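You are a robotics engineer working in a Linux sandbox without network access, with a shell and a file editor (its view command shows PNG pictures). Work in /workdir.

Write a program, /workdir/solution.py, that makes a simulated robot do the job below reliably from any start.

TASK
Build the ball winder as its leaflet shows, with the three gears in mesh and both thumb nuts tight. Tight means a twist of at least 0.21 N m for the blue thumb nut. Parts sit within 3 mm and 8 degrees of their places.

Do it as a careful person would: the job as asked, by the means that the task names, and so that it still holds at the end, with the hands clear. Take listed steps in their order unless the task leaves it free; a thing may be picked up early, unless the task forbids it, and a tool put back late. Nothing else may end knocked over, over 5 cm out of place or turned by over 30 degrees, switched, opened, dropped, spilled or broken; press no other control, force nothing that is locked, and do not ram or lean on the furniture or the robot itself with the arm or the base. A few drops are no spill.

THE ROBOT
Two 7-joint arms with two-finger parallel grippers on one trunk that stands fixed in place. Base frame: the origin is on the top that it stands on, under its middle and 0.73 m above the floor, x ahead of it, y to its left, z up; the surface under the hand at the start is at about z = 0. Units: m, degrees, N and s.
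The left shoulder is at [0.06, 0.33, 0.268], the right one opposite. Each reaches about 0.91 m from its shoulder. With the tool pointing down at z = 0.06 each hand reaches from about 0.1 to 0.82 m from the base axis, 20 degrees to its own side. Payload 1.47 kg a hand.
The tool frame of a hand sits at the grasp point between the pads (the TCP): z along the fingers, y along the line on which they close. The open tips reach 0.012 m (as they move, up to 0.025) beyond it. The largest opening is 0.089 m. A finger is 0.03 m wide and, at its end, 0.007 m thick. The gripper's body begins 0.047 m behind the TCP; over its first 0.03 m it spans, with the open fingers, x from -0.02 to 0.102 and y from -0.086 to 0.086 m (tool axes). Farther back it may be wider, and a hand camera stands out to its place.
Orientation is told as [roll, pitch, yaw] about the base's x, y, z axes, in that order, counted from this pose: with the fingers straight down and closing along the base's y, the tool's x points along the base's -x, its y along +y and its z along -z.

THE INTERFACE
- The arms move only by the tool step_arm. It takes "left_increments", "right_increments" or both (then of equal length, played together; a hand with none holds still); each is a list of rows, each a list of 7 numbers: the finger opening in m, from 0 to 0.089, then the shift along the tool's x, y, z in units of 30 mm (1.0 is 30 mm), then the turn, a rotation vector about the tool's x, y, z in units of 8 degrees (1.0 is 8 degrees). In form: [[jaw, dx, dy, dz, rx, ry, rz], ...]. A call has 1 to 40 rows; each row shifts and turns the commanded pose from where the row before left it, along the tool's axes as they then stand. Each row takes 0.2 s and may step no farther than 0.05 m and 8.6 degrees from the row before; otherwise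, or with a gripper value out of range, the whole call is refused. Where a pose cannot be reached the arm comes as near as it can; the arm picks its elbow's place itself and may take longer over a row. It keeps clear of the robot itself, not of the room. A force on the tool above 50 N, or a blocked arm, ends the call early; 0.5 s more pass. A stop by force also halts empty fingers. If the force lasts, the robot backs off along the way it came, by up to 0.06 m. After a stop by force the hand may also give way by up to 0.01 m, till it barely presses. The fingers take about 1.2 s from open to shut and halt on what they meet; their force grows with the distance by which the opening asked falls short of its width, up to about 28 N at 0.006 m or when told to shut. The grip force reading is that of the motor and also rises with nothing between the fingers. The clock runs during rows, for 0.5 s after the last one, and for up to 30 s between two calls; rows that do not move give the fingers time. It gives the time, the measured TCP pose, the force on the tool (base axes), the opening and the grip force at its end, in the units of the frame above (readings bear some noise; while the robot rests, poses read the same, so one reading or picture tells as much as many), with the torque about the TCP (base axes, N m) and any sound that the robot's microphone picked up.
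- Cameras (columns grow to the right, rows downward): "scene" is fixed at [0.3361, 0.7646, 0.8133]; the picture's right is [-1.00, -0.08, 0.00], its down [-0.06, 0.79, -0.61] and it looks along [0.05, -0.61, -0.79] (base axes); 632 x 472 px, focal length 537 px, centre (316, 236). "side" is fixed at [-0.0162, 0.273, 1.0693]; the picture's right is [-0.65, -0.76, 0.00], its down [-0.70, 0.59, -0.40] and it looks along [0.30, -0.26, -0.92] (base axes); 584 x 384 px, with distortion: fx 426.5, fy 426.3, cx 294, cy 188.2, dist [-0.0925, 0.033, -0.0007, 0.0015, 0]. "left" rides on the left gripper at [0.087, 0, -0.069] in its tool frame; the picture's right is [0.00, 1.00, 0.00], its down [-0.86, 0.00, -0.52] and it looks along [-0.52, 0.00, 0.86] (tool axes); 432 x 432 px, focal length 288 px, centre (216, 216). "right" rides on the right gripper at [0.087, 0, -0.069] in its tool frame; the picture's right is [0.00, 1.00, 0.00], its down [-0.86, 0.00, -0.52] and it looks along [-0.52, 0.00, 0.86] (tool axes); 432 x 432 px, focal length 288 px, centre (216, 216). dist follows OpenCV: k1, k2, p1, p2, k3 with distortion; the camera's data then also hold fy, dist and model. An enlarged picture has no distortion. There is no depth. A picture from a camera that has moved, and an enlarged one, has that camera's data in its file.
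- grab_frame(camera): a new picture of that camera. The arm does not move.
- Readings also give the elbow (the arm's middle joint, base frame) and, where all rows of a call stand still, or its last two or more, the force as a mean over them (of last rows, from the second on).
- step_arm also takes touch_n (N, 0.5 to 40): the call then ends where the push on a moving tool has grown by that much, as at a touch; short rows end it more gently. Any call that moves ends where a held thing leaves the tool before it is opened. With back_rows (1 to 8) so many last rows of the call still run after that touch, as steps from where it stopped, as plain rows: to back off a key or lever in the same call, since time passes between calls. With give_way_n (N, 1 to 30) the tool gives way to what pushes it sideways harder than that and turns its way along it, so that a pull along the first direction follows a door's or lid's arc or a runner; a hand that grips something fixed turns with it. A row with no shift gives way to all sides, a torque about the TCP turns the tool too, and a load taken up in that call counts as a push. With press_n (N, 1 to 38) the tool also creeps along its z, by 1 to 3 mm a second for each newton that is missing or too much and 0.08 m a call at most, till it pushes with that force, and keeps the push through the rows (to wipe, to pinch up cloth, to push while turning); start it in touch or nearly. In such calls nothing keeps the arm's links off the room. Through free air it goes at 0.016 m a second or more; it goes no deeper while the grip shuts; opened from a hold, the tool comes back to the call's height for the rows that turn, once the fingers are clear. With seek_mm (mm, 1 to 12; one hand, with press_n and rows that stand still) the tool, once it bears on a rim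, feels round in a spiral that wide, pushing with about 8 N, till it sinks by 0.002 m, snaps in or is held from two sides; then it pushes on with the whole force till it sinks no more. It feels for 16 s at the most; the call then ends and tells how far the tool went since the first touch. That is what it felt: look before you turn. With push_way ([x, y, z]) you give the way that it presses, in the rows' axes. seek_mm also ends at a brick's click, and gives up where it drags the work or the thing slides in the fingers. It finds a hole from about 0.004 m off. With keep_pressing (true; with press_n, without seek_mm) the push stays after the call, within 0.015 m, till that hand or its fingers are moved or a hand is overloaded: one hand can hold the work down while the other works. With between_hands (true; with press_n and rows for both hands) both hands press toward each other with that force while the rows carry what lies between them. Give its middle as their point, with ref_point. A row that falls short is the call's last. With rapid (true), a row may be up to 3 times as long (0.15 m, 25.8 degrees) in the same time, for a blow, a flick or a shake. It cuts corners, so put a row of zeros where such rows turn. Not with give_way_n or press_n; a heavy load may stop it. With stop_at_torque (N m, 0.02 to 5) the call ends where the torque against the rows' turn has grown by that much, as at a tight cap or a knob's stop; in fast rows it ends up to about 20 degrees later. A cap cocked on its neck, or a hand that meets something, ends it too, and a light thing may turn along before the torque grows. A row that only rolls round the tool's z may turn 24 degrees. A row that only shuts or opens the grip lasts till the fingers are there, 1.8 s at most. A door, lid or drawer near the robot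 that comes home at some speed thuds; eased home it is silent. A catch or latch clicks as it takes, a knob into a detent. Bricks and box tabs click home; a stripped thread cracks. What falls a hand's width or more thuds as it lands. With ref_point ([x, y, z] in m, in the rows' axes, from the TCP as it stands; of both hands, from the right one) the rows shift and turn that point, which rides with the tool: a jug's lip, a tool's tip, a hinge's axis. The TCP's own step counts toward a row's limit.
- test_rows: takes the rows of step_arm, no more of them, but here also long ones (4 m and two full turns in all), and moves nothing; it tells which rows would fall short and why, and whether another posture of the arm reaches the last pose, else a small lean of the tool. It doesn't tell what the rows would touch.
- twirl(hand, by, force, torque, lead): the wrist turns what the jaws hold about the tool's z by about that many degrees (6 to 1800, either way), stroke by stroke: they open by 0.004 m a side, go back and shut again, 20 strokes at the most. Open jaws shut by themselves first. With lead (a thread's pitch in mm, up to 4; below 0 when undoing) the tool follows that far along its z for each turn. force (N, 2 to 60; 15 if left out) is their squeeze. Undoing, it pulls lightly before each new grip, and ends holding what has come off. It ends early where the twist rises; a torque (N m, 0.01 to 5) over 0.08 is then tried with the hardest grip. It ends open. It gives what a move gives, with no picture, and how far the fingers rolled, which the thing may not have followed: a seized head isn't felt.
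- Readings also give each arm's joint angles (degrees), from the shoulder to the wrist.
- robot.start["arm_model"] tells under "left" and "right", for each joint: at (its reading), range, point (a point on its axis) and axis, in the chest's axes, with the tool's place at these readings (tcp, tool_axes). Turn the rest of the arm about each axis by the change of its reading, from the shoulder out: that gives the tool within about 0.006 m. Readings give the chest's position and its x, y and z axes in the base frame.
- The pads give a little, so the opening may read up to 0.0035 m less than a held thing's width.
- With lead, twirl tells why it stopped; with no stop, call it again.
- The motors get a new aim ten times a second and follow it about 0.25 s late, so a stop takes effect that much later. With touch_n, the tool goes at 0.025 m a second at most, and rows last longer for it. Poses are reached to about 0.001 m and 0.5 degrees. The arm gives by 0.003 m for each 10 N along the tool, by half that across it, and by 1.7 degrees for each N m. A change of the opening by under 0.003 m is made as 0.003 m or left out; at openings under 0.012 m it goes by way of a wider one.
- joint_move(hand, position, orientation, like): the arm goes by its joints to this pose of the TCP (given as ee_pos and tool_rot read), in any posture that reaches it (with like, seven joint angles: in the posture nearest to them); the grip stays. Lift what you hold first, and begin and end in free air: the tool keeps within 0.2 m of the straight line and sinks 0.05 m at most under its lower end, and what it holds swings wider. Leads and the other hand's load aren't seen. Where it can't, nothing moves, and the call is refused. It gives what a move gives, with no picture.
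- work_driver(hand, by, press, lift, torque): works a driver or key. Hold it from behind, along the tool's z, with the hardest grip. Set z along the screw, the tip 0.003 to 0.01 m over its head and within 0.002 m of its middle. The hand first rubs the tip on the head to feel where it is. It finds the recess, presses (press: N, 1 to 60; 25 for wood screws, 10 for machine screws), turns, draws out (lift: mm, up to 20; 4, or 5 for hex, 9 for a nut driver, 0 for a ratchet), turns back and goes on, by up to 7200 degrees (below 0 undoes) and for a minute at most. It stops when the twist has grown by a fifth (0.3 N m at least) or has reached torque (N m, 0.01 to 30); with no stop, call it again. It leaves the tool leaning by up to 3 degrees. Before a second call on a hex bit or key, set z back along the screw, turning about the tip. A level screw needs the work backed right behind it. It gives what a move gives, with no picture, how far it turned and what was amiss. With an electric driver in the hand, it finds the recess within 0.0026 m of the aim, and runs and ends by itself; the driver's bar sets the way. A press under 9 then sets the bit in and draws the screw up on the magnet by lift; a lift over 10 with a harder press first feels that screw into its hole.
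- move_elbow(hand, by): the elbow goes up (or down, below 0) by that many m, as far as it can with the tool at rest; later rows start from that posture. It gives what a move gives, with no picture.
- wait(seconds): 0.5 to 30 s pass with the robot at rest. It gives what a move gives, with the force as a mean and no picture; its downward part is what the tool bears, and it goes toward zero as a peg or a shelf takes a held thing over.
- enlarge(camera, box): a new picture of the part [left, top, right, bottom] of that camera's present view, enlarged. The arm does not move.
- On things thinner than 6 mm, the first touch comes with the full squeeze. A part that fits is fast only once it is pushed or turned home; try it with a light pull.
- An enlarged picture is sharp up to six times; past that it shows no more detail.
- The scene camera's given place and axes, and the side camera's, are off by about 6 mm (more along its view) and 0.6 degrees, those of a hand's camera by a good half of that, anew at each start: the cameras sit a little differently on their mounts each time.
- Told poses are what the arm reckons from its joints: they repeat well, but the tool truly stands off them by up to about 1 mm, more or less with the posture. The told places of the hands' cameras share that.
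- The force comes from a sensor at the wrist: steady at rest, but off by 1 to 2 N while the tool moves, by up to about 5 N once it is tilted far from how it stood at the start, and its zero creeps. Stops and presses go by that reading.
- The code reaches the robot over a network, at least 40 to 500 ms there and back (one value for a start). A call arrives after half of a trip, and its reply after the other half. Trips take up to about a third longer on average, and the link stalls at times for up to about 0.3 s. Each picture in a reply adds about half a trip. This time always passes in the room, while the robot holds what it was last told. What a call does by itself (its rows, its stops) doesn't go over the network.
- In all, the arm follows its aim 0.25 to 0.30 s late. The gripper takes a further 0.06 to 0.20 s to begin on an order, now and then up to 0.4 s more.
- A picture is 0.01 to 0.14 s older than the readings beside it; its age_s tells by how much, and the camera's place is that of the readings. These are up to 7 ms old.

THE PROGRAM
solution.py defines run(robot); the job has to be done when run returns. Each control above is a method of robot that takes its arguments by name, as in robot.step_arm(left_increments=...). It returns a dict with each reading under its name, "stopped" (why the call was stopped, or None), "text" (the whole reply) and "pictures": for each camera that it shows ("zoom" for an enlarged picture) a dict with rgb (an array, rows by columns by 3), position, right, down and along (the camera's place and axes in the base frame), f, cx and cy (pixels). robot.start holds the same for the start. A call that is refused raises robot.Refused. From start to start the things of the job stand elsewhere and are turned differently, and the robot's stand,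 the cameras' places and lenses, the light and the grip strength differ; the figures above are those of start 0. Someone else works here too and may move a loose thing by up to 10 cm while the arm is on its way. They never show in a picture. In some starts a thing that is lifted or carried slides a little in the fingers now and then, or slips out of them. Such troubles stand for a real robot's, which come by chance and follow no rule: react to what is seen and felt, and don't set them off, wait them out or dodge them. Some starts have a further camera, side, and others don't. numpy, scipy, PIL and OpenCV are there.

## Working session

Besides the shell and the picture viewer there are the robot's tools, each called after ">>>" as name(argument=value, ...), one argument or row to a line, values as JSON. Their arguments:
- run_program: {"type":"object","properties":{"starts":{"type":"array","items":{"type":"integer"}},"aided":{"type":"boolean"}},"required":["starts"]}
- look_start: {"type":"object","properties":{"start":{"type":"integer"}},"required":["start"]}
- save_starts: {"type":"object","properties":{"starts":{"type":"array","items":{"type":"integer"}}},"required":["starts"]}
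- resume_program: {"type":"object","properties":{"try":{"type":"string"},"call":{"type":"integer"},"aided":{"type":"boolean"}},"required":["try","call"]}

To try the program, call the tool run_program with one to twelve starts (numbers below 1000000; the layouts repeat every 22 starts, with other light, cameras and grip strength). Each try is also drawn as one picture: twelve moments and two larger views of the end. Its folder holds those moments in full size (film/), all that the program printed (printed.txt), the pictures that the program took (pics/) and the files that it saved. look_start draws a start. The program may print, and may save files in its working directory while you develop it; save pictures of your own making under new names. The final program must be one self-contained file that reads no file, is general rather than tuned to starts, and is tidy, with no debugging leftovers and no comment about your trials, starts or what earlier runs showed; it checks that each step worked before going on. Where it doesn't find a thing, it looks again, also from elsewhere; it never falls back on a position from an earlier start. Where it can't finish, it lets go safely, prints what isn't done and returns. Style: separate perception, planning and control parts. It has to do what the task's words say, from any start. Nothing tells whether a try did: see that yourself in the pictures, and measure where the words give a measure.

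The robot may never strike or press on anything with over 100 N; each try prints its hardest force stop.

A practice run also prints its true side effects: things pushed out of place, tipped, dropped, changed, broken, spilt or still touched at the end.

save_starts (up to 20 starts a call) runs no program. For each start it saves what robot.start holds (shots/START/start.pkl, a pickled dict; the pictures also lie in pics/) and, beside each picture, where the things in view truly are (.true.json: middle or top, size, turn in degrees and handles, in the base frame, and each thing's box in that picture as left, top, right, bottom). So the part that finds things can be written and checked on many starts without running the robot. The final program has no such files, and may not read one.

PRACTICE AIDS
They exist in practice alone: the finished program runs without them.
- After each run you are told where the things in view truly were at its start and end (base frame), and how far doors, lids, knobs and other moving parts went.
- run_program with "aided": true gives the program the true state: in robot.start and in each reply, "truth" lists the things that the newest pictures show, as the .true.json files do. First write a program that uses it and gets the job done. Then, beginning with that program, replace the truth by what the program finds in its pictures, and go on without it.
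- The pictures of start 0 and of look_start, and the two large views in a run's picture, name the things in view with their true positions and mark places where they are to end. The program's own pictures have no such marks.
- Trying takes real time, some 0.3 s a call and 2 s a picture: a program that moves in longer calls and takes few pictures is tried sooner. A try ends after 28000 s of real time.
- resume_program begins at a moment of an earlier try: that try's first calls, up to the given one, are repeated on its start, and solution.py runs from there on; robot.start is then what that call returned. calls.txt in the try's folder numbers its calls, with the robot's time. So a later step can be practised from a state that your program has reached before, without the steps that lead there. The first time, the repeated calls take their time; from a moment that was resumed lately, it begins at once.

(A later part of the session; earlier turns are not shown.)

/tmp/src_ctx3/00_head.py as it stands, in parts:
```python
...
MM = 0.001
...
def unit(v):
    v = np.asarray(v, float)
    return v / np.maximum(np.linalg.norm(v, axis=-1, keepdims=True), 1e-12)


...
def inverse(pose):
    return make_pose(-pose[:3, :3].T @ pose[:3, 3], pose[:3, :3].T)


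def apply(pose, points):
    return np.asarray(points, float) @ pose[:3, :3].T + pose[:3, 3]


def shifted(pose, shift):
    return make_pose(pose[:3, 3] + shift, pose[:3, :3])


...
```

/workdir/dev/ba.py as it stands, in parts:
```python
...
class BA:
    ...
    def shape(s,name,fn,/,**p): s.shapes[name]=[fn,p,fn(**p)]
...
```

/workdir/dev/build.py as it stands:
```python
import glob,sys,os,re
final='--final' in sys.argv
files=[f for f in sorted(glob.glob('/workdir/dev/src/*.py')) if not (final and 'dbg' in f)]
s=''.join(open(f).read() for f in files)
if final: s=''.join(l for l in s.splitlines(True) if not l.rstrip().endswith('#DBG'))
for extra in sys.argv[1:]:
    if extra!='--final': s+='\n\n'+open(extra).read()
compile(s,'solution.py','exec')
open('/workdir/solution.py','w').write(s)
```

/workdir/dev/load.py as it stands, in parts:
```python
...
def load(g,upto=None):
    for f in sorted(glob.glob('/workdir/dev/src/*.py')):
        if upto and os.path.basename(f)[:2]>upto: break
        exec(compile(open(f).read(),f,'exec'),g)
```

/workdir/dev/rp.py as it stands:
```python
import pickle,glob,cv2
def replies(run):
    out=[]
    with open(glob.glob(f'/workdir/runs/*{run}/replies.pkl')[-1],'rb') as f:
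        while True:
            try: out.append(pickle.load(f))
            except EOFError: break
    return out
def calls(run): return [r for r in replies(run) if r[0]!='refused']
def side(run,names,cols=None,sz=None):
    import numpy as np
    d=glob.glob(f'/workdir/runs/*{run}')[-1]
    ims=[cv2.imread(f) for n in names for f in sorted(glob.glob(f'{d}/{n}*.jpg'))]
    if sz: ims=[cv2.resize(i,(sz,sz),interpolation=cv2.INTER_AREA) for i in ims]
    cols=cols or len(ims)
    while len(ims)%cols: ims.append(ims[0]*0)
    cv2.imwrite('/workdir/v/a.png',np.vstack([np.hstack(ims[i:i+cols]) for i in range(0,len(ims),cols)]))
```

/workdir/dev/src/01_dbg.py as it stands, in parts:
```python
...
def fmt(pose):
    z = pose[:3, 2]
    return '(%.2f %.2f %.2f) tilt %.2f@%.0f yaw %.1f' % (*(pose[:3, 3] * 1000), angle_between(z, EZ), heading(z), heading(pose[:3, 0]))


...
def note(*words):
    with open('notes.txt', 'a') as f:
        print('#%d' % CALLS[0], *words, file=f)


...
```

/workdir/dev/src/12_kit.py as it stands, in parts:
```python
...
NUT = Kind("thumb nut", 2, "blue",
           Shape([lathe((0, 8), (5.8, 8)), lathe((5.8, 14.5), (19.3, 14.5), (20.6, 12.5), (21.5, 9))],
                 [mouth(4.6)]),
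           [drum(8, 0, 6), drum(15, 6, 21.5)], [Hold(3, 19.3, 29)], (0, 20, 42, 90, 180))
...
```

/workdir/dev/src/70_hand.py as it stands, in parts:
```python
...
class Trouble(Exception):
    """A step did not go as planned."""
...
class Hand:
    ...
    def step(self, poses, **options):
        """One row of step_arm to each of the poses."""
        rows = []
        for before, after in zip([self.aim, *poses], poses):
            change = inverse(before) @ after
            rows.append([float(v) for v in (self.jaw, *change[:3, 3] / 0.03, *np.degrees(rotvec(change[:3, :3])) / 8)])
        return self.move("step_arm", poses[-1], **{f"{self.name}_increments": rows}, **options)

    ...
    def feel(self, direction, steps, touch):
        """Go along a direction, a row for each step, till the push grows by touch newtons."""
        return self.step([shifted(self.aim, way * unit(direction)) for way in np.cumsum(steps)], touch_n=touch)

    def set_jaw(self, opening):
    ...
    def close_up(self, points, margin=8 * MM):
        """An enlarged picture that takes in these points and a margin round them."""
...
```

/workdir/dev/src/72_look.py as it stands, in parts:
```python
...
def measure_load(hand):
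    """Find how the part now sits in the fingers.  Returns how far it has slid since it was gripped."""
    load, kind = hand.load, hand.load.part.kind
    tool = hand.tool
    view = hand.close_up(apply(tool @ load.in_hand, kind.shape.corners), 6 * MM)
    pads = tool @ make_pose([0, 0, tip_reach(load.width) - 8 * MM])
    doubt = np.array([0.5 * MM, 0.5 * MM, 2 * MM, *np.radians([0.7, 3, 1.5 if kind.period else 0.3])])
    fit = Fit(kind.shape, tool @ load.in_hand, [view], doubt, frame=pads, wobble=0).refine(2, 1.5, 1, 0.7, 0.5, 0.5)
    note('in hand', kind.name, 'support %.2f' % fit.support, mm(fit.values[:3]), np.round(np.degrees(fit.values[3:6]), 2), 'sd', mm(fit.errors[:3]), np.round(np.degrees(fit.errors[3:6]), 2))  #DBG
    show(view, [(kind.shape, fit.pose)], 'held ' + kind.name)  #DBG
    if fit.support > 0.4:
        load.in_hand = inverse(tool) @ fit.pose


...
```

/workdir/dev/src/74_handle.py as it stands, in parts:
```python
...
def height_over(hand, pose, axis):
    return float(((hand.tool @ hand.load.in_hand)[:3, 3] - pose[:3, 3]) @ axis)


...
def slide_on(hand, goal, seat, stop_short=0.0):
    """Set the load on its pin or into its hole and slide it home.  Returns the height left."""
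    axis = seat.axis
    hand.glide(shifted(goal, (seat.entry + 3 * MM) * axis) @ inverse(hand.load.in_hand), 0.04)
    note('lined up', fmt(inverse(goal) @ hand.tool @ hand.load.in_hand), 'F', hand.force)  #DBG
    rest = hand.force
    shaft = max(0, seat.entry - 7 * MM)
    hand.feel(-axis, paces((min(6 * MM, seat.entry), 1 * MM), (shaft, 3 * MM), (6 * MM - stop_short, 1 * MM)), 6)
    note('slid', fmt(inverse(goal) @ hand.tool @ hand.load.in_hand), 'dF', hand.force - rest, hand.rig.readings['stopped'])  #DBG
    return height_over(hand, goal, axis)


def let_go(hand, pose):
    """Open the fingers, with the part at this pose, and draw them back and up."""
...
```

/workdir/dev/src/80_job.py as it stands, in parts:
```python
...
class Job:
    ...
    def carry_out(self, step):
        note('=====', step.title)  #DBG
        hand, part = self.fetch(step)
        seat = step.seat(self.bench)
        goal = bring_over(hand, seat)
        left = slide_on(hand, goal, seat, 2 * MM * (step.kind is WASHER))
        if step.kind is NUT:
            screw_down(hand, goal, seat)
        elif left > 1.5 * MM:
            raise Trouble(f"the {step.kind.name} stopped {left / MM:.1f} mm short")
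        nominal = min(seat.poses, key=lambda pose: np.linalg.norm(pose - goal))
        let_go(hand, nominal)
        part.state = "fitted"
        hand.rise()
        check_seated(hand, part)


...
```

View /workdir/v/leaf.png

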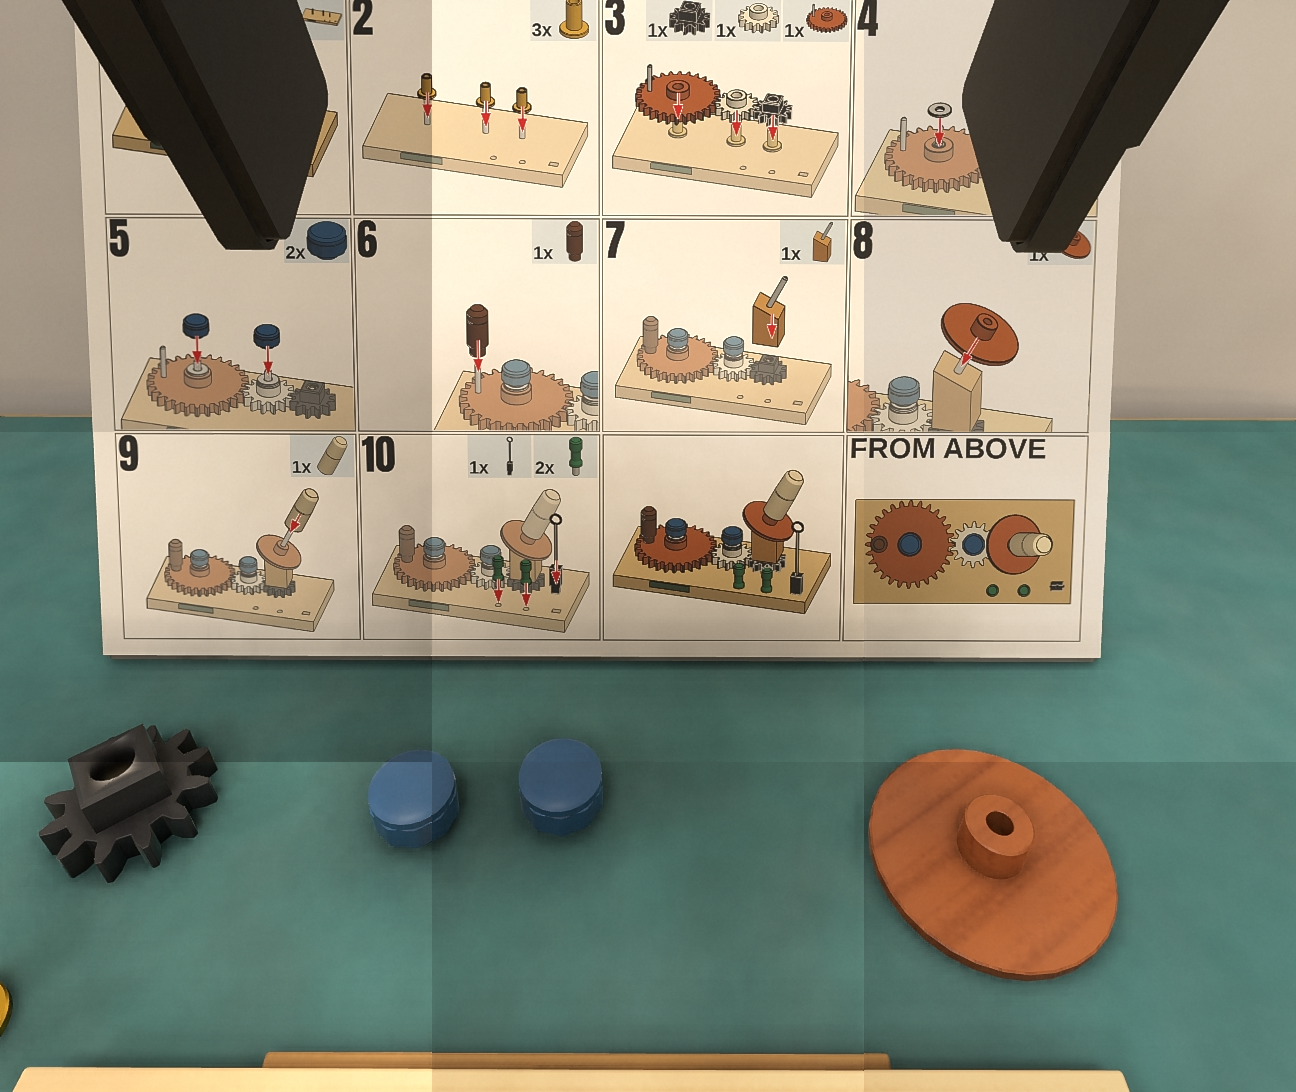

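```bash
cd /workdir; cat runs/014_start3/notes.txt | cut -c1-200 | sed -n 22,90p; ls runs/014_start3 | head -70
```

```text
#116 stock yarn guide 0.42 (285.15 -390.62 11.43) tilt 0.18@-11 yaw 91.5 0.42 0.16
#116 ===== bush on the spool axle
#116 plan bush on the spool axle left cost 0.1 (0.00 0.00 31.40) tilt 180.00@0 yaw 105.0
#121 remeasure brass bush 1 score 0.84 support 0.75 (477.65 77.08 9.43) tilt 0.02@41 yaw -0.0 -> (477.42 76.59 9.55) tilt 0.26@101 yaw 0.0
#121    final (477.43 76.55 9.28) tilt 0.00@111 yaw 0.0
#124 remeasure brass bush 2 score 0.85 support 0.81 (477.43 76.55 9.28) tilt 0.00@111 yaw 0.0 -> (477.51 76.51 9.31) tilt 0.04@87 yaw 0.0
#124    final (477.59 76.47 9.28) tilt 0.00@-60 yaw 0.0
#127 gripped brass bush opening 13.2 of 14.0 (0.13 -0.35 31.62) tilt 179.86@-135 yaw 105.2
#130 in hand brass bush support 0.83 [-0.04 0.91 -0.14] [-0.08 -0.25 -0.  ] sd [0.11 0.06 0.12] [0.23 0.18 0.3 ]
#133 POSTURE [ 67.   3.  -8. 120.   0.  57.  29.] [ 57.   3.   2. 120.  -0.  57.  30.]
#136 in hand brass bush support 0.66 [-0.32 -1.48 0.26] [1.75 1.77 0.  ] sd [0.13 0.05 0.14] [0.22 0.28 0.3 ]
#137 sight support 0.90 [0.27 1.05 -0.30] sd [0.06 0.09 0.18]
#138 lined up (-0.57 0.02 32.14) tilt 0.22@112 yaw -0.1 F [ 0.2  0.  -0.1]
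#139 slid (-0.17 -0.25 0.03) tilt 0.25@-31 yaw -0.1 dF [-0.5  0.3  0.9] stopped in row 20 (left hand): the force on the tool changed by as much as was asked; the commanded pose now lies on the row's l
#144 seated brass bush score 0.00 support 0.82 (-0.16 -0.80 -1.45) tilt 0.25@-119 yaw -0.0
#144 ===== bush on the idler axle
#144 plan bush on the idler axle left cost 0.9 (0.00 0.00 31.40) tilt 180.00@0 yaw 180.0
#151 remeasure brass bush 1 score 0.84 support 0.78 (305.16 416.24 9.47) tilt 0.10@142 yaw 0.0 -> (305.26 416.46 9.50) tilt 0.17@-140 yaw 0.0
#151    final (305.29 416.43 9.28) tilt 0.00@-100 yaw 0.0
#154 remeasure brass bush 2 score 0.83 support 0.79 (305.29 416.43 9.28) tilt 0.00@-100 yaw 0.0 -> (305.42 416.33 9.40) tilt 0.10@-95 yaw 0.0
#154    final (305.57 416.20 9.28) tilt 0.00@-61 yaw 0.0
#157 gripped brass bush opening 13.6 of 14.0 (-0.16 -0.30 31.42) tilt 180.00@-119 yaw -179.9
#160 in hand brass bush support 0.82 [0.16 0.43 -0.05] [ 0.11 -0.22 -0.  ] sd [0.11 0.07 0.12] [0.26 0.18 0.3 ]
#168 in hand brass bush support 0.71 [1.50 -1.13 -0.90] [ 0.91 -0.13  0.03] sd [0.12 0.04 0.13] [0.19 0.18 0.3 ]
#169 sight support 0.86 [0.52 0.78 -0.20] sd [0.05 0.11 0.15]
#170 lined up (-0.06 -0.35 49.54) tilt 0.22@89 yaw -0.0 F [0.  0.2 0.2]
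#171 slid (-0.22 -0.55 1.14) tilt 0.33@107 yaw -0.0 dF [0.1 0.  0.8] stopped in row 26 (left hand): the force on the tool changed by as much as was asked; the commanded pose now lies on the row's line
#176 seated brass bush score 0.00 support 0.76 (0.84 -0.75 -1.35) tilt 0.30@-25 yaw 0.0
#176 ===== bush on the crank axle
#176 plan bush on the crank axle left cost 1.3 (0.00 0.00 31.40) tilt 180.00@0 yaw 60.0
#182 remeasure brass bush 1 score 0.79 support 0.67 (241.23 343.52 9.47) tilt 0.02@101 yaw 0.0 -> (240.94 342.98 8.84) tilt 0.97@61 yaw -0.0
#182    final (241.26 343.55 9.28) tilt 0.00@56 yaw -0.0
#185 remeasure brass bush 2 score 0.85 support 0.82 (241.26 343.55 9.28) tilt 0.00@56 yaw -0.0 -> (241.34 343.57 9.35) tilt 0.04@17 yaw -0.0
#185    final (241.38 343.52 9.28) tilt 0.00@-81 yaw -0.0
#188 gripped brass bush opening 14.0 of 14.0 (0.16 -0.21 31.72) tilt 179.86@-45 yaw 60.0
#191 in hand brass bush support 0.80 [-0.32 0.56 -0.39] [-0.25 -0.12  0.  ] sd [0.11 0.04 0.12] [0.17 0.19 0.3 ]
#193 REFUSED joint_move it found no way there; nothing moved
#193 REFUSED joint_move it found no way there; nothing moved
#203 in hand brass bush support 0.77 [-0.89 -0.98 -0.15] [ 0.84 -0.05  0.02] sd [0.11 0.04 0.12] [0.19 0.18 0.3 ]
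#204 sight support 0.86 [0.54 1.01 -0.46] sd [0.09 0.11 0.16]
#205 lined up (-0.66 -0.13 49.41) tilt 0.15@-4 yaw -0.0 F [-0.4  0.3  0.2]
#206 slid (-0.12 0.15 0.21) tilt 0.15@-4 yaw -0.0 dF [0.1 0.3 0.6] stopped in row 26 (left hand): the force on the tool changed by as much as was asked; the commanded pose now lies on the row's line, 
#211 seated brass bush score 0.00 support 0.73 (-0.58 -0.62 0.17) tilt 0.57@73 yaw -0.0
#211 ===== crank gear
#211 plan crank gear right cost 0.5 (0.00 0.00 38.21) tilt 180.00@0 yaw -165.0
#220 remeasure crank gear 1 score 0.80 support 0.87 (275.24 227.58 9.75) tilt 0.24@-71 yaw 171.5 -> (275.41 227.08 9.91) tilt 0.17@162 yaw 171.6
#220    final (275.34 227.08 9.67) tilt 0.00@161 yaw 171.6
#223 remeasure crank gear 2 score 0.81 support 0.86 (275.34 227.08 9.67) tilt 0.00@161 yaw 171.6 -> (275.18 227.08 10.03) tilt 0.15@151 yaw 171.6
#223    final (274.89 227.09 9.67) tilt 0.00@137 yaw 171.6
#226 gripped crank gear opening 32.0 of 32.0 (0.37 -0.06 38.62) tilt 179.90@-179 yaw -165.1
#229 in hand crank gear support 0.85 [0.34 0.19 -0.75] [ 0.01  0.09 -0.07] sd [0.06 0.04 0.08] [0.07 0.08 0.04]
#235 in hand crank gear support 0.79 [-1.01 -0.19 0.33] [-0.05  0.09  0.03] sd [0.06 0.04 0.09] [0.07 0.08 0.05]
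#236 sight support 0.76 [-0.17 0.17 0.10] sd [0.11 0.08 0.23]
#237 lined up (-0.14 0.31 45.75) tilt 0.10@13 yaw -0.2 F [ 0.2 -0.2 -0.9]
#238 slid (0.07 0.16 0.35) tilt 0.20@14 yaw -0.2 dF [-0.6 -0.5  3.3] None
#243 seated crank gear score 0.51 support 0.79 (0.06 0.76 -0.07) tilt 0.12@-30 yaw -0.2
#243 ===== idler gear
#243 plan idler gear left cost 0.5 (0.00 0.00 38.38) tilt 180.00@0 yaw -165.0
#255 remeasure idler gear 1 score 0.89 support 0.90 (439.56 172.85 9.09) tilt 0.13@-134 yaw -1.6 -> (439.48 172.50 9.25) tilt 0.11@-48 yaw -1.5
#255    final (439.49 172.48 9.28) tilt 0.00@-45 yaw -1.5
#258 remeasure idler gear 2 score 0.87 support 0.89 (439.49 172.48 9.28) tilt 0.00@-45 yaw -1.5 -> (439.57 172.42 9.40) tilt 0.09@-60 yaw -1.5
#258    final (439.69 172.33 9.28) tilt 0.00@-79 yaw -1.5
#261 gripped idler gear opening 27.6 of 28.0 (0.65 -0.25 38.82) tilt 179.80@90 yaw -165.1
#264 in hand idler gear support 0.86 [0.20 0.53 0.71] [-0.17  0.08 -0.08] sd [0.07 0.03 0.08] [0.13 0.14 0.08]
#269 in hand idler gear support 0.84 [0.09 -0.30 -1.10] [ 0.07 -0.11 -0.04] sd [0.07 0.04 0.08] [0.13 0.14 0.08]
#270 sight support 0.68 [0.37 0.76 -0.12] sd [0.05 0.10 0.15]
#271 lined up (0.29 0.38 45.10) tilt 0.21@175 yaw 0.1 F [-0.2  0.4  0.1]
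#272 slid (-0.55 -0.10 0.20) tilt 0.21@175 yaw 0.1 dF [-0.2 -0.2  0.8] stopped in row 24 (left hand): the force on the tool changed by as much as was asked; the commanded pose now lies on the row's li
#277 seated idler gear score 0.00 support 0.79 (0.03 1.00 -0.61) tilt 0.18@-55 yaw 0.0
calls.txt
film
film.png
notes.txt
o0121_loose.jpg
o0124_loose.jpg
o0130_held.jpg
o0136_held.jpg
o0137_sight.jpg
o0144_seated.jpg
o0151_loose.jpg
o0154_loose.jpg
o0160_held.jpg
o0168_held.jpg
o0169_sight.jpg
o0176_seated.jpg
o0182_loose.jpg
o0185_loose.jpg
o0191_held.jpg
o0203_held.jpg
o0204_sight.jpg
o0211_seated.jpg
o0220_loose.jpg
o0223_loose.jpg
o0229_held.jpg
o0235_held.jpg
o0236_sight.jpg
o0243_seated.jpg
o0255_loose.jpg
o0258_loose.jpg
o0264_held.jpg
o0269_held.jpg
o0270_sight.jpg
o0277_seated.jpg
o0282_loose.jpg
o0285_loose.jpg
o0291_held.jpg
o0298_held.jpg
o0299_sight.jpg
pics
printed.txt
replies.pkl
solution.py
trace.txt
```

```bash
cd /workdir/dev && python3 - <<'E'
import re
def sub(f,a,b,n=1):
    s=open(f).read(); assert s.count(a)>=1,(f,a); open(f,'w').write(s.replace(a,b) if n==0 else s.replace(a,b,n))
sub('src/72_look.py','''    tool = hand.tool
    view = hand.close_up(apply(tool @ load.in_hand, kind.shape.corners), 6 * MM)
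    pads''','''    view = hand.close_up(apply(hand.tool @ load.in_hand, kind.shape.corners), 6 * MM)
    tool = view.tool
    pads''')
sub('src/70_hand.py','''        return self.step([shifted(self.aim, way * unit(direction)) for way in np.cumsum(steps)], touch_n=touch)
''','''        start, direction = self.aim, unit(direction)
        stopped = self.step([shifted(start, way * direction) for way in np.cumsum(steps)], touch_n=touch)
        if stopped and "row's line" in stopped:
            self.aim = shifted(start, direction * ((self.tool - start)[:3, 3] @ direction))
        return stopped

    def press(self, direction, force, **options):
        """Push along a direction with so many newtons."""
        way = (self.aim[:3, :3].T @ direction).tolist()
        stopped = self.step([self.aim] * 5, press_n=force, push_way=way, **options)
        self.aim = self.tool
        return stopped
''')
sub('src/74_handle.py','''    return height_over(hand, goal, axis)


def let_go''','''    if height_over(hand, goal, axis) > 1.5 * MM + stop_short and hand.load.part.kind is not NUT:
        hand.press(-axis, 8, seek_mm=2)
        note('sought', fmt(inverse(goal) @ hand.tool @ hand.load.in_hand), 'dF', hand.force - rest, hand.rig.readings['stopped'])  #DBG
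    return height_over(hand, goal, axis)


def let_go''')
sub('src/80_job.py','''        elif left > 1.5 * MM:
            raise Trouble(f"the {step.kind.name} stopped {left / MM:.1f} mm short")''','''        elif left > 4.5 * MM:
            note(f"the {step.kind.name} stopped {left / MM:.1f} mm short")''')
E
python3 build.py; cat /workdir/runs/014_start3/calls.txt | sed -n 295,310p | cut -c1-200
```

```text
295 435.8 s joint_move
296 437.4 s step_arm
297 438.6 s wait
298 438.7 s enlarge
299 438.9 s grab_frame
300 440.4 s step_arm
301 443.3 s step_arm
```

>>> run_program(
  starts=[3],
)

```text
start 3: the program ran to its end; ended at 691 s after 437 calls; force stops 0; side effects: none; picture: runs/019_start3/film.png
truly, at the start (base frame, m): flanged brass bush middle [0.305, 0.416, 0.024], turned -30.0 degrees; flanged brass bush middle [0.241, 0.343, 0.024], turned -70.0 degrees; flanged brass bush middle [0.477, 0.076, 0.024], turned -70.0 degrees; large crank gear middle [0.275, 0.227, 0.035], turned 171.0 degrees; white idler gear middle [0.439, 0.172, 0.022], turned -143.0 degrees; black spool gear middle [0.496, 0.385, 0.023], turned 120.0 degrees; steel axle washer middle [0.175, 0.08, 0.019], turned -90.0 degrees; steel axle washer middle [0.175, 0.02, 0.019], turned -90.0 degrees; crank grip middle [0.508, 0.236, 0.037], turned 73.0 degrees; slanted spool head middle [0.411, -0.16, 0.064], turned 90.0 degrees; spool disc middle [0.199, -0.454, 0.017], turned -29.0 degrees; winding spool middle [0.351, -0.426, 0.048], turned 88.0 degrees; wire yarn guide middle [0.285, -0.39, 0.08], turned -90.0 degrees; green tension post middle [0.333, -0.284, 0.035], turned 83.0 degrees; green tension post middle [0.231, -0.216, 0.035], turned 173.0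 degrees; blue thumb nut middle [0.125, 0.027, 0.014], turned -25.0 degrees
truly, at the end (base frame, m): flanged brass bush middle [0.305, -0.023, 0.044], turned 8.0 degrees; flanged brass bush middle [0.305, 0.062, 0.044], turned -65.0 degrees; flanged brass bush middle [0.305, -0.075, 0.044], turned 79.0 degrees; large crank gear middle [0.305, 0.062, 0.059], turned -91.0 degrees; white idler gear middle [0.305, -0.023, 0.046], turned 36.0 degrees; black spool gear middle [0.305, -0.075, 0.047], turned 179.0 degrees; steel axle washer middle [0.305, 0.062, 0.061], turned 92.0 degrees; steel axle washer middle [0.271, -0.049, 0.031], turned -145.0 degrees; crank grip middle [0.508, 0.236, 0.037], turned 73.0 degrees; slanted spool head middle [0.411, -0.16, 0.064], turned 90.0 degrees; spool disc middle [0.199, -0.454, 0.017], turned -29.0 degrees; winding spool middle [0.351, -0.426, 0.048], turned 88.0 degrees; wire yarn guide middle [0.285, -0.39, 0.08], turned -90.0 degrees; green tension post middle [0.333, -0.284, 0.035], turned 83.0 degrees; green tension post middle [0.231, -0.216, 0.035], turned 173.0 degrees; blue thumb nut middle [0.124, 0.027, 0.014], turned -23.0 degrees
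Not done: thumb nut on the crank axle: no way to take the thumb nut
```

```bash
cd /workdir; cat runs/019_start3/notes.txt | cut -c1-220 | sed -n '/===== spool gear/,$p'; grep -n -A1 twirl runs/019_start3/trace.txt | cut -c1-700
```

```text
#285 ===== spool gear
#285 plan spool gear left cost 0.3 (0.00 0.00 38.48) tilt 180.00@0 yaw -90.0
#291 remeasure spool gear 1 score 0.78 support 0.72 (497.12 385.85 9.31) tilt 0.40@152 yaw 29.9 -> (496.47 385.33 9.59) tilt 0.10@53 yaw 30.1
#291    final (496.50 385.30 9.97) tilt 0.00@48 yaw 30.0
#294 remeasure spool gear 2 score 0.79 support 0.72 (496.50 385.30 9.97) tilt 0.00@48 yaw 30.0 -> (496.42 385.48 9.68) tilt 0.12@42 yaw 30.1
#294    final (496.42 385.65 9.97) tilt 0.00@31 yaw 30.0
#297 gripped spool gear opening 24.0 of 24.0 (0.19 0.11 39.33) tilt 179.80@-90 yaw -90.1
#300 in hand spool gear support 0.80 [0.02 -0.37 1.00] [-0.27  0.03  0.08] sd [0.08 0.03 0.08] [0.11 0.14 0.09]
#307 in hand spool gear support 0.78 [-0.00 0.01 -0.03] [ 0.08 -0.05  0.01] sd [0.08 0.03 0.09] [0.11 0.15 0.09]
#308 sight support 0.62 [0.41 0.68 0.85] sd [0.07 0.09 0.14]
#309 lined up (-0.25 0.22 28.77) tilt 0.40@-10 yaw 0.3 F [-0.3  0.5  0. ]
#310 slid (-0.54 -0.24 -0.82) tilt 0.27@-91 yaw -0.2 dF [0.1 0.4 2.7] None
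#315 seated spool gear score 0.00 support 0.67 (0.59 -0.41 0.24) tilt 0.12@-37 yaw -0.3
#315 ===== washer on the idler axle
#315 plan washer on the idler axle left cost 1.9 (0.00 0.00 23.44) tilt 180.00@0 yaw 75.0
#320 remeasure washer 1 score 0.73 support 0.78 (175.05 19.57 17.19) tilt 0.03@-10 yaw 0.0 -> (175.68 20.07 16.99) tilt 1.75@170 yaw 0.0
#320    final (175.64 20.37 17.97) tilt 0.00@-104 yaw 0.0
#323 remeasure washer 2 score 0.68 support 0.71 (175.64 20.37 17.97) tilt 0.00@-104 yaw 0.0 -> (175.62 20.28 18.31) tilt 3.35@-101 yaw -0.0
#323    final (175.57 20.06 18.38) tilt 3.45@-96 yaw -0.0
#326 gripped washer opening 26.0 of 26.0 (-0.32 -0.38 23.55) tilt 179.77@34 yaw 74.9
#329 in hand washer support 0.68 [-1.56 -0.05 2.08] [-0.55 -0.72 -0.02] sd [0.14 0.03 0.15] [0.17 0.19 0.3 ]
#336 in hand washer support 0.71 [-1.14 -0.10 1.45] [-0.05 -1.59 -0.01] sd [0.14 0.03 0.17] [0.16 0.2  0.3 ]
#337 sight support 0.63 [0.85 0.85 0.50] sd [0.05 0.07 0.13]
#338 lined up (0.01 -0.49 17.59) tilt 0.12@-48 yaw 0.0 F [-0.2  0.5  0.4]
#339 slid (0.12 0.81 8.48) tilt 0.28@-125 yaw 0.0 dF [-0.1 -0.7  0.4] stopped in row 10 (left hand): the force on the tool changed by as much as was asked; the commanded pose now lies on the row's line, as far along as t
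#340 sought (0.39 0.20 3.87) tilt 0.75@-147 yaw -0.9 dF [-3.2 -3.1 11.5] None
#343 MISS [-0.17 4.15 -6.77]
#347 seated washer score 0.00 support 0.33 (-0.31 -0.09 1.04) tilt 1.73@-83 yaw 0.0
#347 ===== washer on the crank axle
#347 plan washer on the crank axle right cost 1.9 (0.00 0.00 23.44) tilt 180.00@0 yaw 60.0
#356 remeasure washer 1 score 0.72 support 0.73 (175.02 79.76 17.15) tilt 0.04@-17 yaw 0.0 -> (175.80 79.43 17.07) tilt 4.97@-145 yaw -0.1
#356    final (175.85 79.44 17.20) tilt 5.34@-139 yaw -0.1
#363 study washer 3 score 0.66 support 0.65 (175.85 79.44 17.20) tilt 5.34@-139 yaw -0.1 -> (174.91 79.02 16.42) tilt 4.12@161 yaw -0.1
#363 plan washer on the crank axle right cost 2.0 (0.00 0.00 23.44) tilt 180.00@0 yaw 105.0
#368 remeasure washer 4 score 0.66 support 0.67 (174.91 79.02 16.42) tilt 4.12@161 yaw -0.1 -> (175.07 79.08 16.26) tilt 3.71@180 yaw -0.1
#368    final (175.38 79.09 15.66) tilt 2.18@-171 yaw -0.1
#371 remeasure washer 5 score 0.67 support 0.70 (175.38 79.09 15.66) tilt 2.18@-171 yaw -0.1 -> (175.20 78.98 16.28) tilt 2.14@-84 yaw -0.0
#371    final (174.83 79.59 16.87) tilt 0.00@108 yaw -0.0
#374 gripped washer opening 26.0 of 26.0 (0.55 0.35 23.13) tilt 179.78@-26 yaw 105.0
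#377 in hand washer support 0.74 [0.11 -0.78 0.47] [-0.68 -0.87 -0.01] sd [0.14 0.02 0.17] [0.16 0.19 0.29]
#380 POSTURE [ 66.  -1.  -3. 125.   2.  56.  77.] [ 45.  -1.  18. 125.   2.  56.  77.]
#384 in hand washer support 0.73 [0.09 -0.00 -0.15] [ 0.03  0.17 -0.  ] sd [0.14 0.02 0.16] [0.15 0.19 0.29]
#385 sight support 0.48 [0.61 0.25 0.44] sd [0.08 0.08 0.15]
#386 lined up (-0.32 0.09 17.05) tilt 0.23@128 yaw 0.0 F [ 0.  -0.1  0.1]
#387 slid (-0.08 -0.20 11.65) tilt 0.28@147 yaw 0.0 dF [-0.5  0.   0.3] stopped in row 9 (right hand): the force on the tool changed by as much as was asked; the commanded pose now lies on the row's line, as far along as
#388 sought (0.33 0.01 -1.65) tilt 0.49@-167 yaw -0.1 dF [-0.4 -0.6  1.1] stopped in row 5 (right hand): it sank and bears again, or is held from two sides; the commanded pose is now the measured one
#393 seated washer score 0.00 support 0.81 (-0.74 0.27 -1.35) tilt 4.68@-78 yaw 0.0
#393 ===== thumb nut on the idler axle
#393 plan thumb nut on the idler axle left cost 1.3 (0.00 0.00 29.34) tilt 180.00@0 yaw -150.0
#401 remeasure thumb nut 1 score 0.80 support 0.67 (167.43 199.33 9.23) tilt 0.06@-20 yaw 0.0 -> (167.84 199.49 9.77) tilt 0.26@69 yaw -0.0
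#401    final (167.86 199.56 9.97) tilt 0.00@45 yaw 0.0
#404 remeasure thumb nut 2 score 0.83 support 0.71 (167.86 199.56 9.97) tilt 0.00@45 yaw 0.0 -> (167.61 199.38 10.35) tilt 0.29@33 yaw -0.0
#404    final (167.73 199.41 9.97) tilt 0.00@25 yaw 0.0
#407 gripped thumb nut opening 29.1 of 29.0 (-0.15 -0.16 29.03) tilt 179.86@135 yaw -149.9
#410 in hand thumb nut support 0.65 [0.36 -0.17 0.74] [ 0.31 -0.28  0.  ] sd [0.11 0.02 0.10] [0.16 0.13 0.3 ]
#412 REFUSED joint_move it found no way there; nothing moved
#412 REFUSED joint_move it found no way there; nothing moved
#422 in hand thumb nut support 0.63 [-0.22 0.00 0.13] [-0.16 -0.09 -0.  ] sd [0.11 0.02 0.10] [0.23 0.22 0.3 ]
#423 sight support 0.50 [0.33 0.74 0.29] sd [0.06 0.07 0.13]
#425 MISS [0.96 -1.25 2.93]
#427 MISS [0.96 -1.35 2.63]
#427 lined up (-1.06 1.55 19.03) tilt 0.42@-61 yaw -0.0 F [0.2 0.6 9.9]
#428 slid (-1.45 2.19 17.83) tilt 0.46@-35 yaw -0.0 dF [-0.5  0.3 -7.4] stopped in row 7 (left hand): the force on the tool changed by as much as was asked; the commanded pose now lies on the row's line, as far along as 
#429 twirl (-1.92 2.72 16.73) tilt 0.74@28 yaw -60.1 the grip shut on nothing
#434 seated thumb nut score 0.00 support 0.13 (-0.51 0.43 -2.29) tilt 2.95@-69 yaw 0.0
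#434 ===== thumb nut on the crank axle
354:#429 685.8 twirl left 0 {'by': 1800, 'lead': 1.25, 'torque': 0.3} [306.80 -25.30 108.70] [-0.4, 0.7, 150.2] F [0.0, 0.4, 0.6] M [-0.06, 0.01, 0.02] jaw 0.0 16.2 the grip shut on nothing 
355-   TEXT fingers rolled: 240.0 | strokes: 2 | stopped: the grip shut on nothing
```

View /workdir/runs/019_start3/film.png

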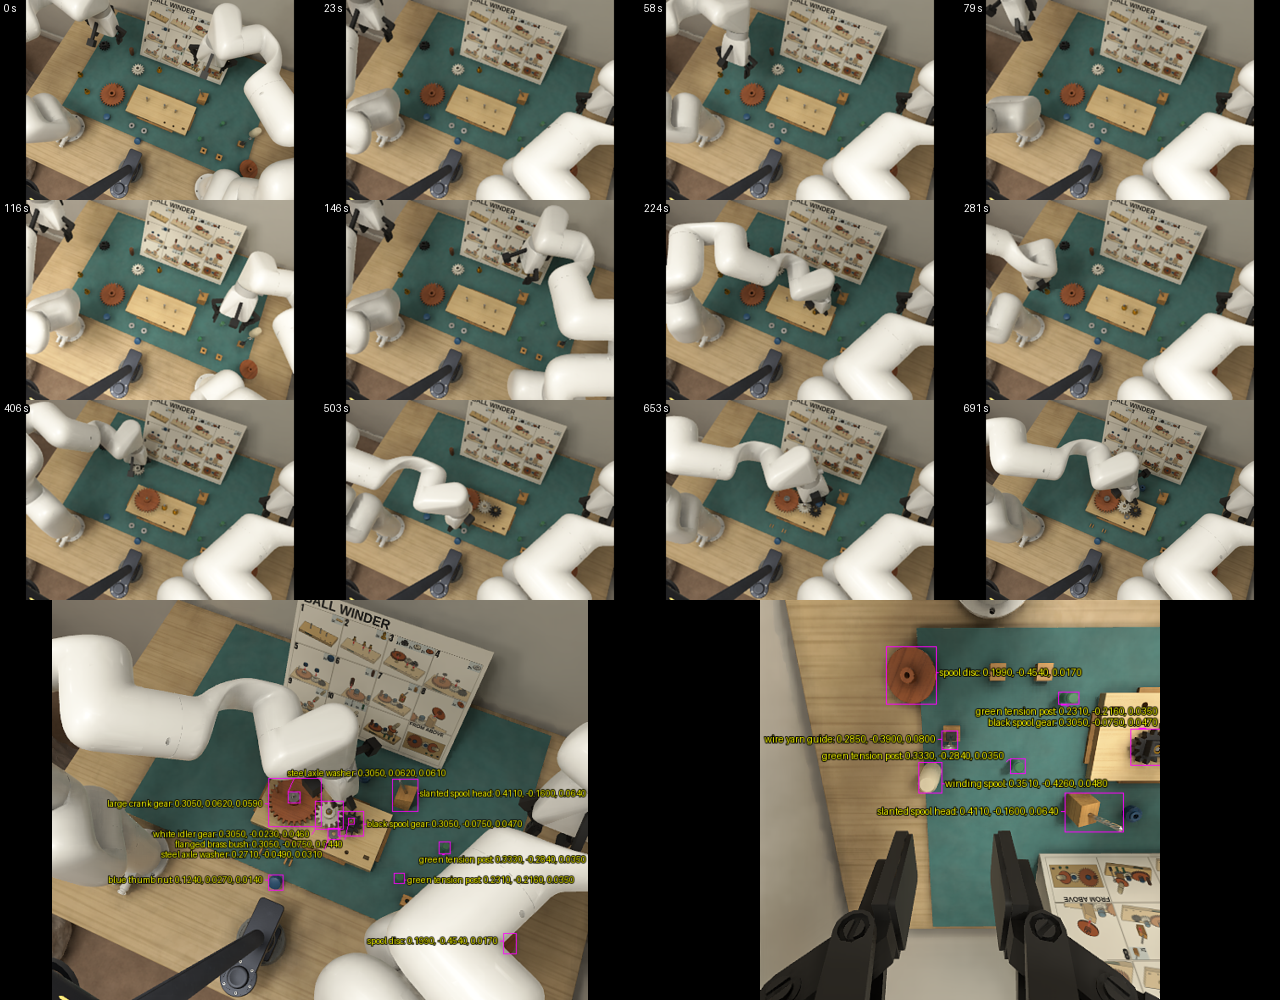

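```bash
cd /workdir/dev; ls ../runs/019_start3 | grep -E 'o03[2-9]|o04' | tr '\n' ' '; python3 -c "
from rp import *
side('019_start3',['o0320','o0323','o0329','o0336','o0337','o0347','o0356','o0384','o0385','o0393','o0422','o0423'],4,420)"; sed -n '/^#325/,/^#345/p' ../runs/019_start3/trace.txt | cut -c1-330
```

```text
o0320_loose.jpg o0323_loose.jpg o0329_held.jpg o0336_held.jpg o0337_sight.jpg o0347_seated.jpg o0356_loose.jpg o0363_study0.jpg o0363_study1.jpg o0363_study2.jpg o0368_loose.jpg o0371_loose.jpg o0377_held.jpg o0384_held.jpg o0385_sight.jpg o0393_seated.jpg o0401_loose.jpg o0404_loose.jpg o0410_held.jpg o0422_held.jpg o0423_sight.jpg o0434_seated.jpg #325 510.8 step_arm left 5 {'touch_n': 6} [175.00 18.40 41.80] [-0.5, 3.6, -105.1] F [-0.1, 0.4, 0.7] M [-0.07, -0.02, 0.02] jaw 0.0344 0.1 None 
#326 512.2 step_arm left 1 {} [175.80 18.80 41.90] [-0.4, 3.6, -105.1] F [0.0, 0.6, 1.1] M [-0.06, -0.01, 0.01] jaw 0.026 27.6 None 
#327 513.5 step_arm left 3 {} [175.60 19.30 71.20] [-0.5, 3.6, -105.0] F [-0.1, 0.4, 0.1] M [-0.07, -0.01, 0.0] jaw 0.026 28.0 None 
#328 514.7 wait left 0 {'seconds': 0.6} [175.70 19.00 71.50] [-0.4, 3.5, -105.1] F [-0.3, 0.3, 0.3] M [-0.05, -0.04, 0.0] jaw 0.026 27.3 None 
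#330 516.7 step_arm left 6 {} [175.30 18.50 186.50] [-0.5, 3.6, -105.1] F [-0.1, 0.4, 0.5] M [-0.06, -0.02, 0.01] jaw 0.026 28.0 None 
#331 518.6 joint_move left 0 {} [216.50 0.30 190.10] [-1.2, 2.3, -139.8] F [-0.1, 0.5, 0.5] M [-0.08, -0.01, 0.01] jaw 0.026 27.9 None 
#332 520.3 joint_move left 0 {} [259.80 -14.70 189.40] [-1.1, 1.3, -174.6] F [-0.5, 0.8, 0.7] M [-0.12, -0.07, -0.01] jaw 0.026 28.2 None 
#333 522.0 joint_move left 0 {} [306.80 -24.00 185.80] [0.0, 1.2, 150.4] F [-0.1, 0.5, 0.5] M [-0.07, -0.01, 0.0] jaw 0.026 27.5 None 
#334 523.4 step_arm left 4 {} [306.50 -23.70 112.70] [0.0, 1.2, 150.4] F [0.1, 0.6, 0.5] M [-0.09, 0.01, 0.02] jaw 0.026 28.1 None 
#335 524.6 wait left 0 {'seconds': 0.6} [306.30 -23.60 112.90] [0.0, 1.2, 150.4] F [0.0, 0.4, 0.5] M [-0.06, 0.0, 0.01] jaw 0.026 28.0 None 
#338 526.6 step_arm left 1 {} [306.90 -23.70 106.00] [-0.6, 2.6, 150.4] F [-0.2, 0.5, 0.4] M [-0.08, -0.01, 0.01] jaw 0.026 27.7 None 
#339 529.2 step_arm left 13 {'touch_n': 6} [308.10 -24.00 96.90] [-0.4, 2.8, 150.4] F [-0.3, -0.2, 0.8] M [-0.07, -0.02, 0.03] jaw 0.026 28.4 stopped in row 10 (left hand): the force on the tool changed by as much as was asked; the commanded pose now lies on the row's line, as far along as the tool got 
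#340 546.4 step_arm left 5 {'press_n': 8, 'push_way': [-0.043502465950922865, 0.00828879545812039, 0.9990189344181832], 'seek_mm': 2} [307.40 -23.90 92.30] [0.0, 3.1, 149.5] F [-3.4, -2.6, 11.9] M [-0.15, 0.07, 0.02] jaw 0.0248 28.0 None 
   TEXT left joints allow a turn about the tool's z of: [200.0, -150.0] | the left tool went since the first touch: [-0.0007, 0.0004, -0.004]
#341 548.1 step_arm left 1 {} [307.40 -23.90 92.40] [0.0, 3.1, 149.4] F [-0.1, 0.5, 0.4] M [-0.07, -0.01, 0.0] jaw 0.0356 0.1 None 
#342 549.1 step_arm left 2 {} [306.30 -19.30 105.60] [-0.3, 2.7, 150.5] F [-0.1, 0.6, 0.6] M [-0.08, -0.01, 0.0] jaw 0.0356 0.0 None 
#343 550.3 wait left 0 {'seconds': 0.6} [306.30 -19.20 105.50] [-0.3, 2.7, 150.4] F [-0.2, 0.6, 0.6] M [-0.08, -0.02, 0.01] jaw 0.0356 0.0 None 
#344 551.1 step_arm left 1 {} [306.50 -23.60 112.70] [0.0, 3.0, 149.7] F [-0.4, 0.1, 0.5] M [-0.01, -0.05, 0.01] jaw 0.0356 0.0 None 
#345 552.6 step_arm left 4 {} [306.10 -24.10 185.60] [0.0, 3.0, 149.7] F [-0.3, 0.4, 0.7] M [-0.06, -0.04, 0.01] jaw 0.0356 0.1 None 
```

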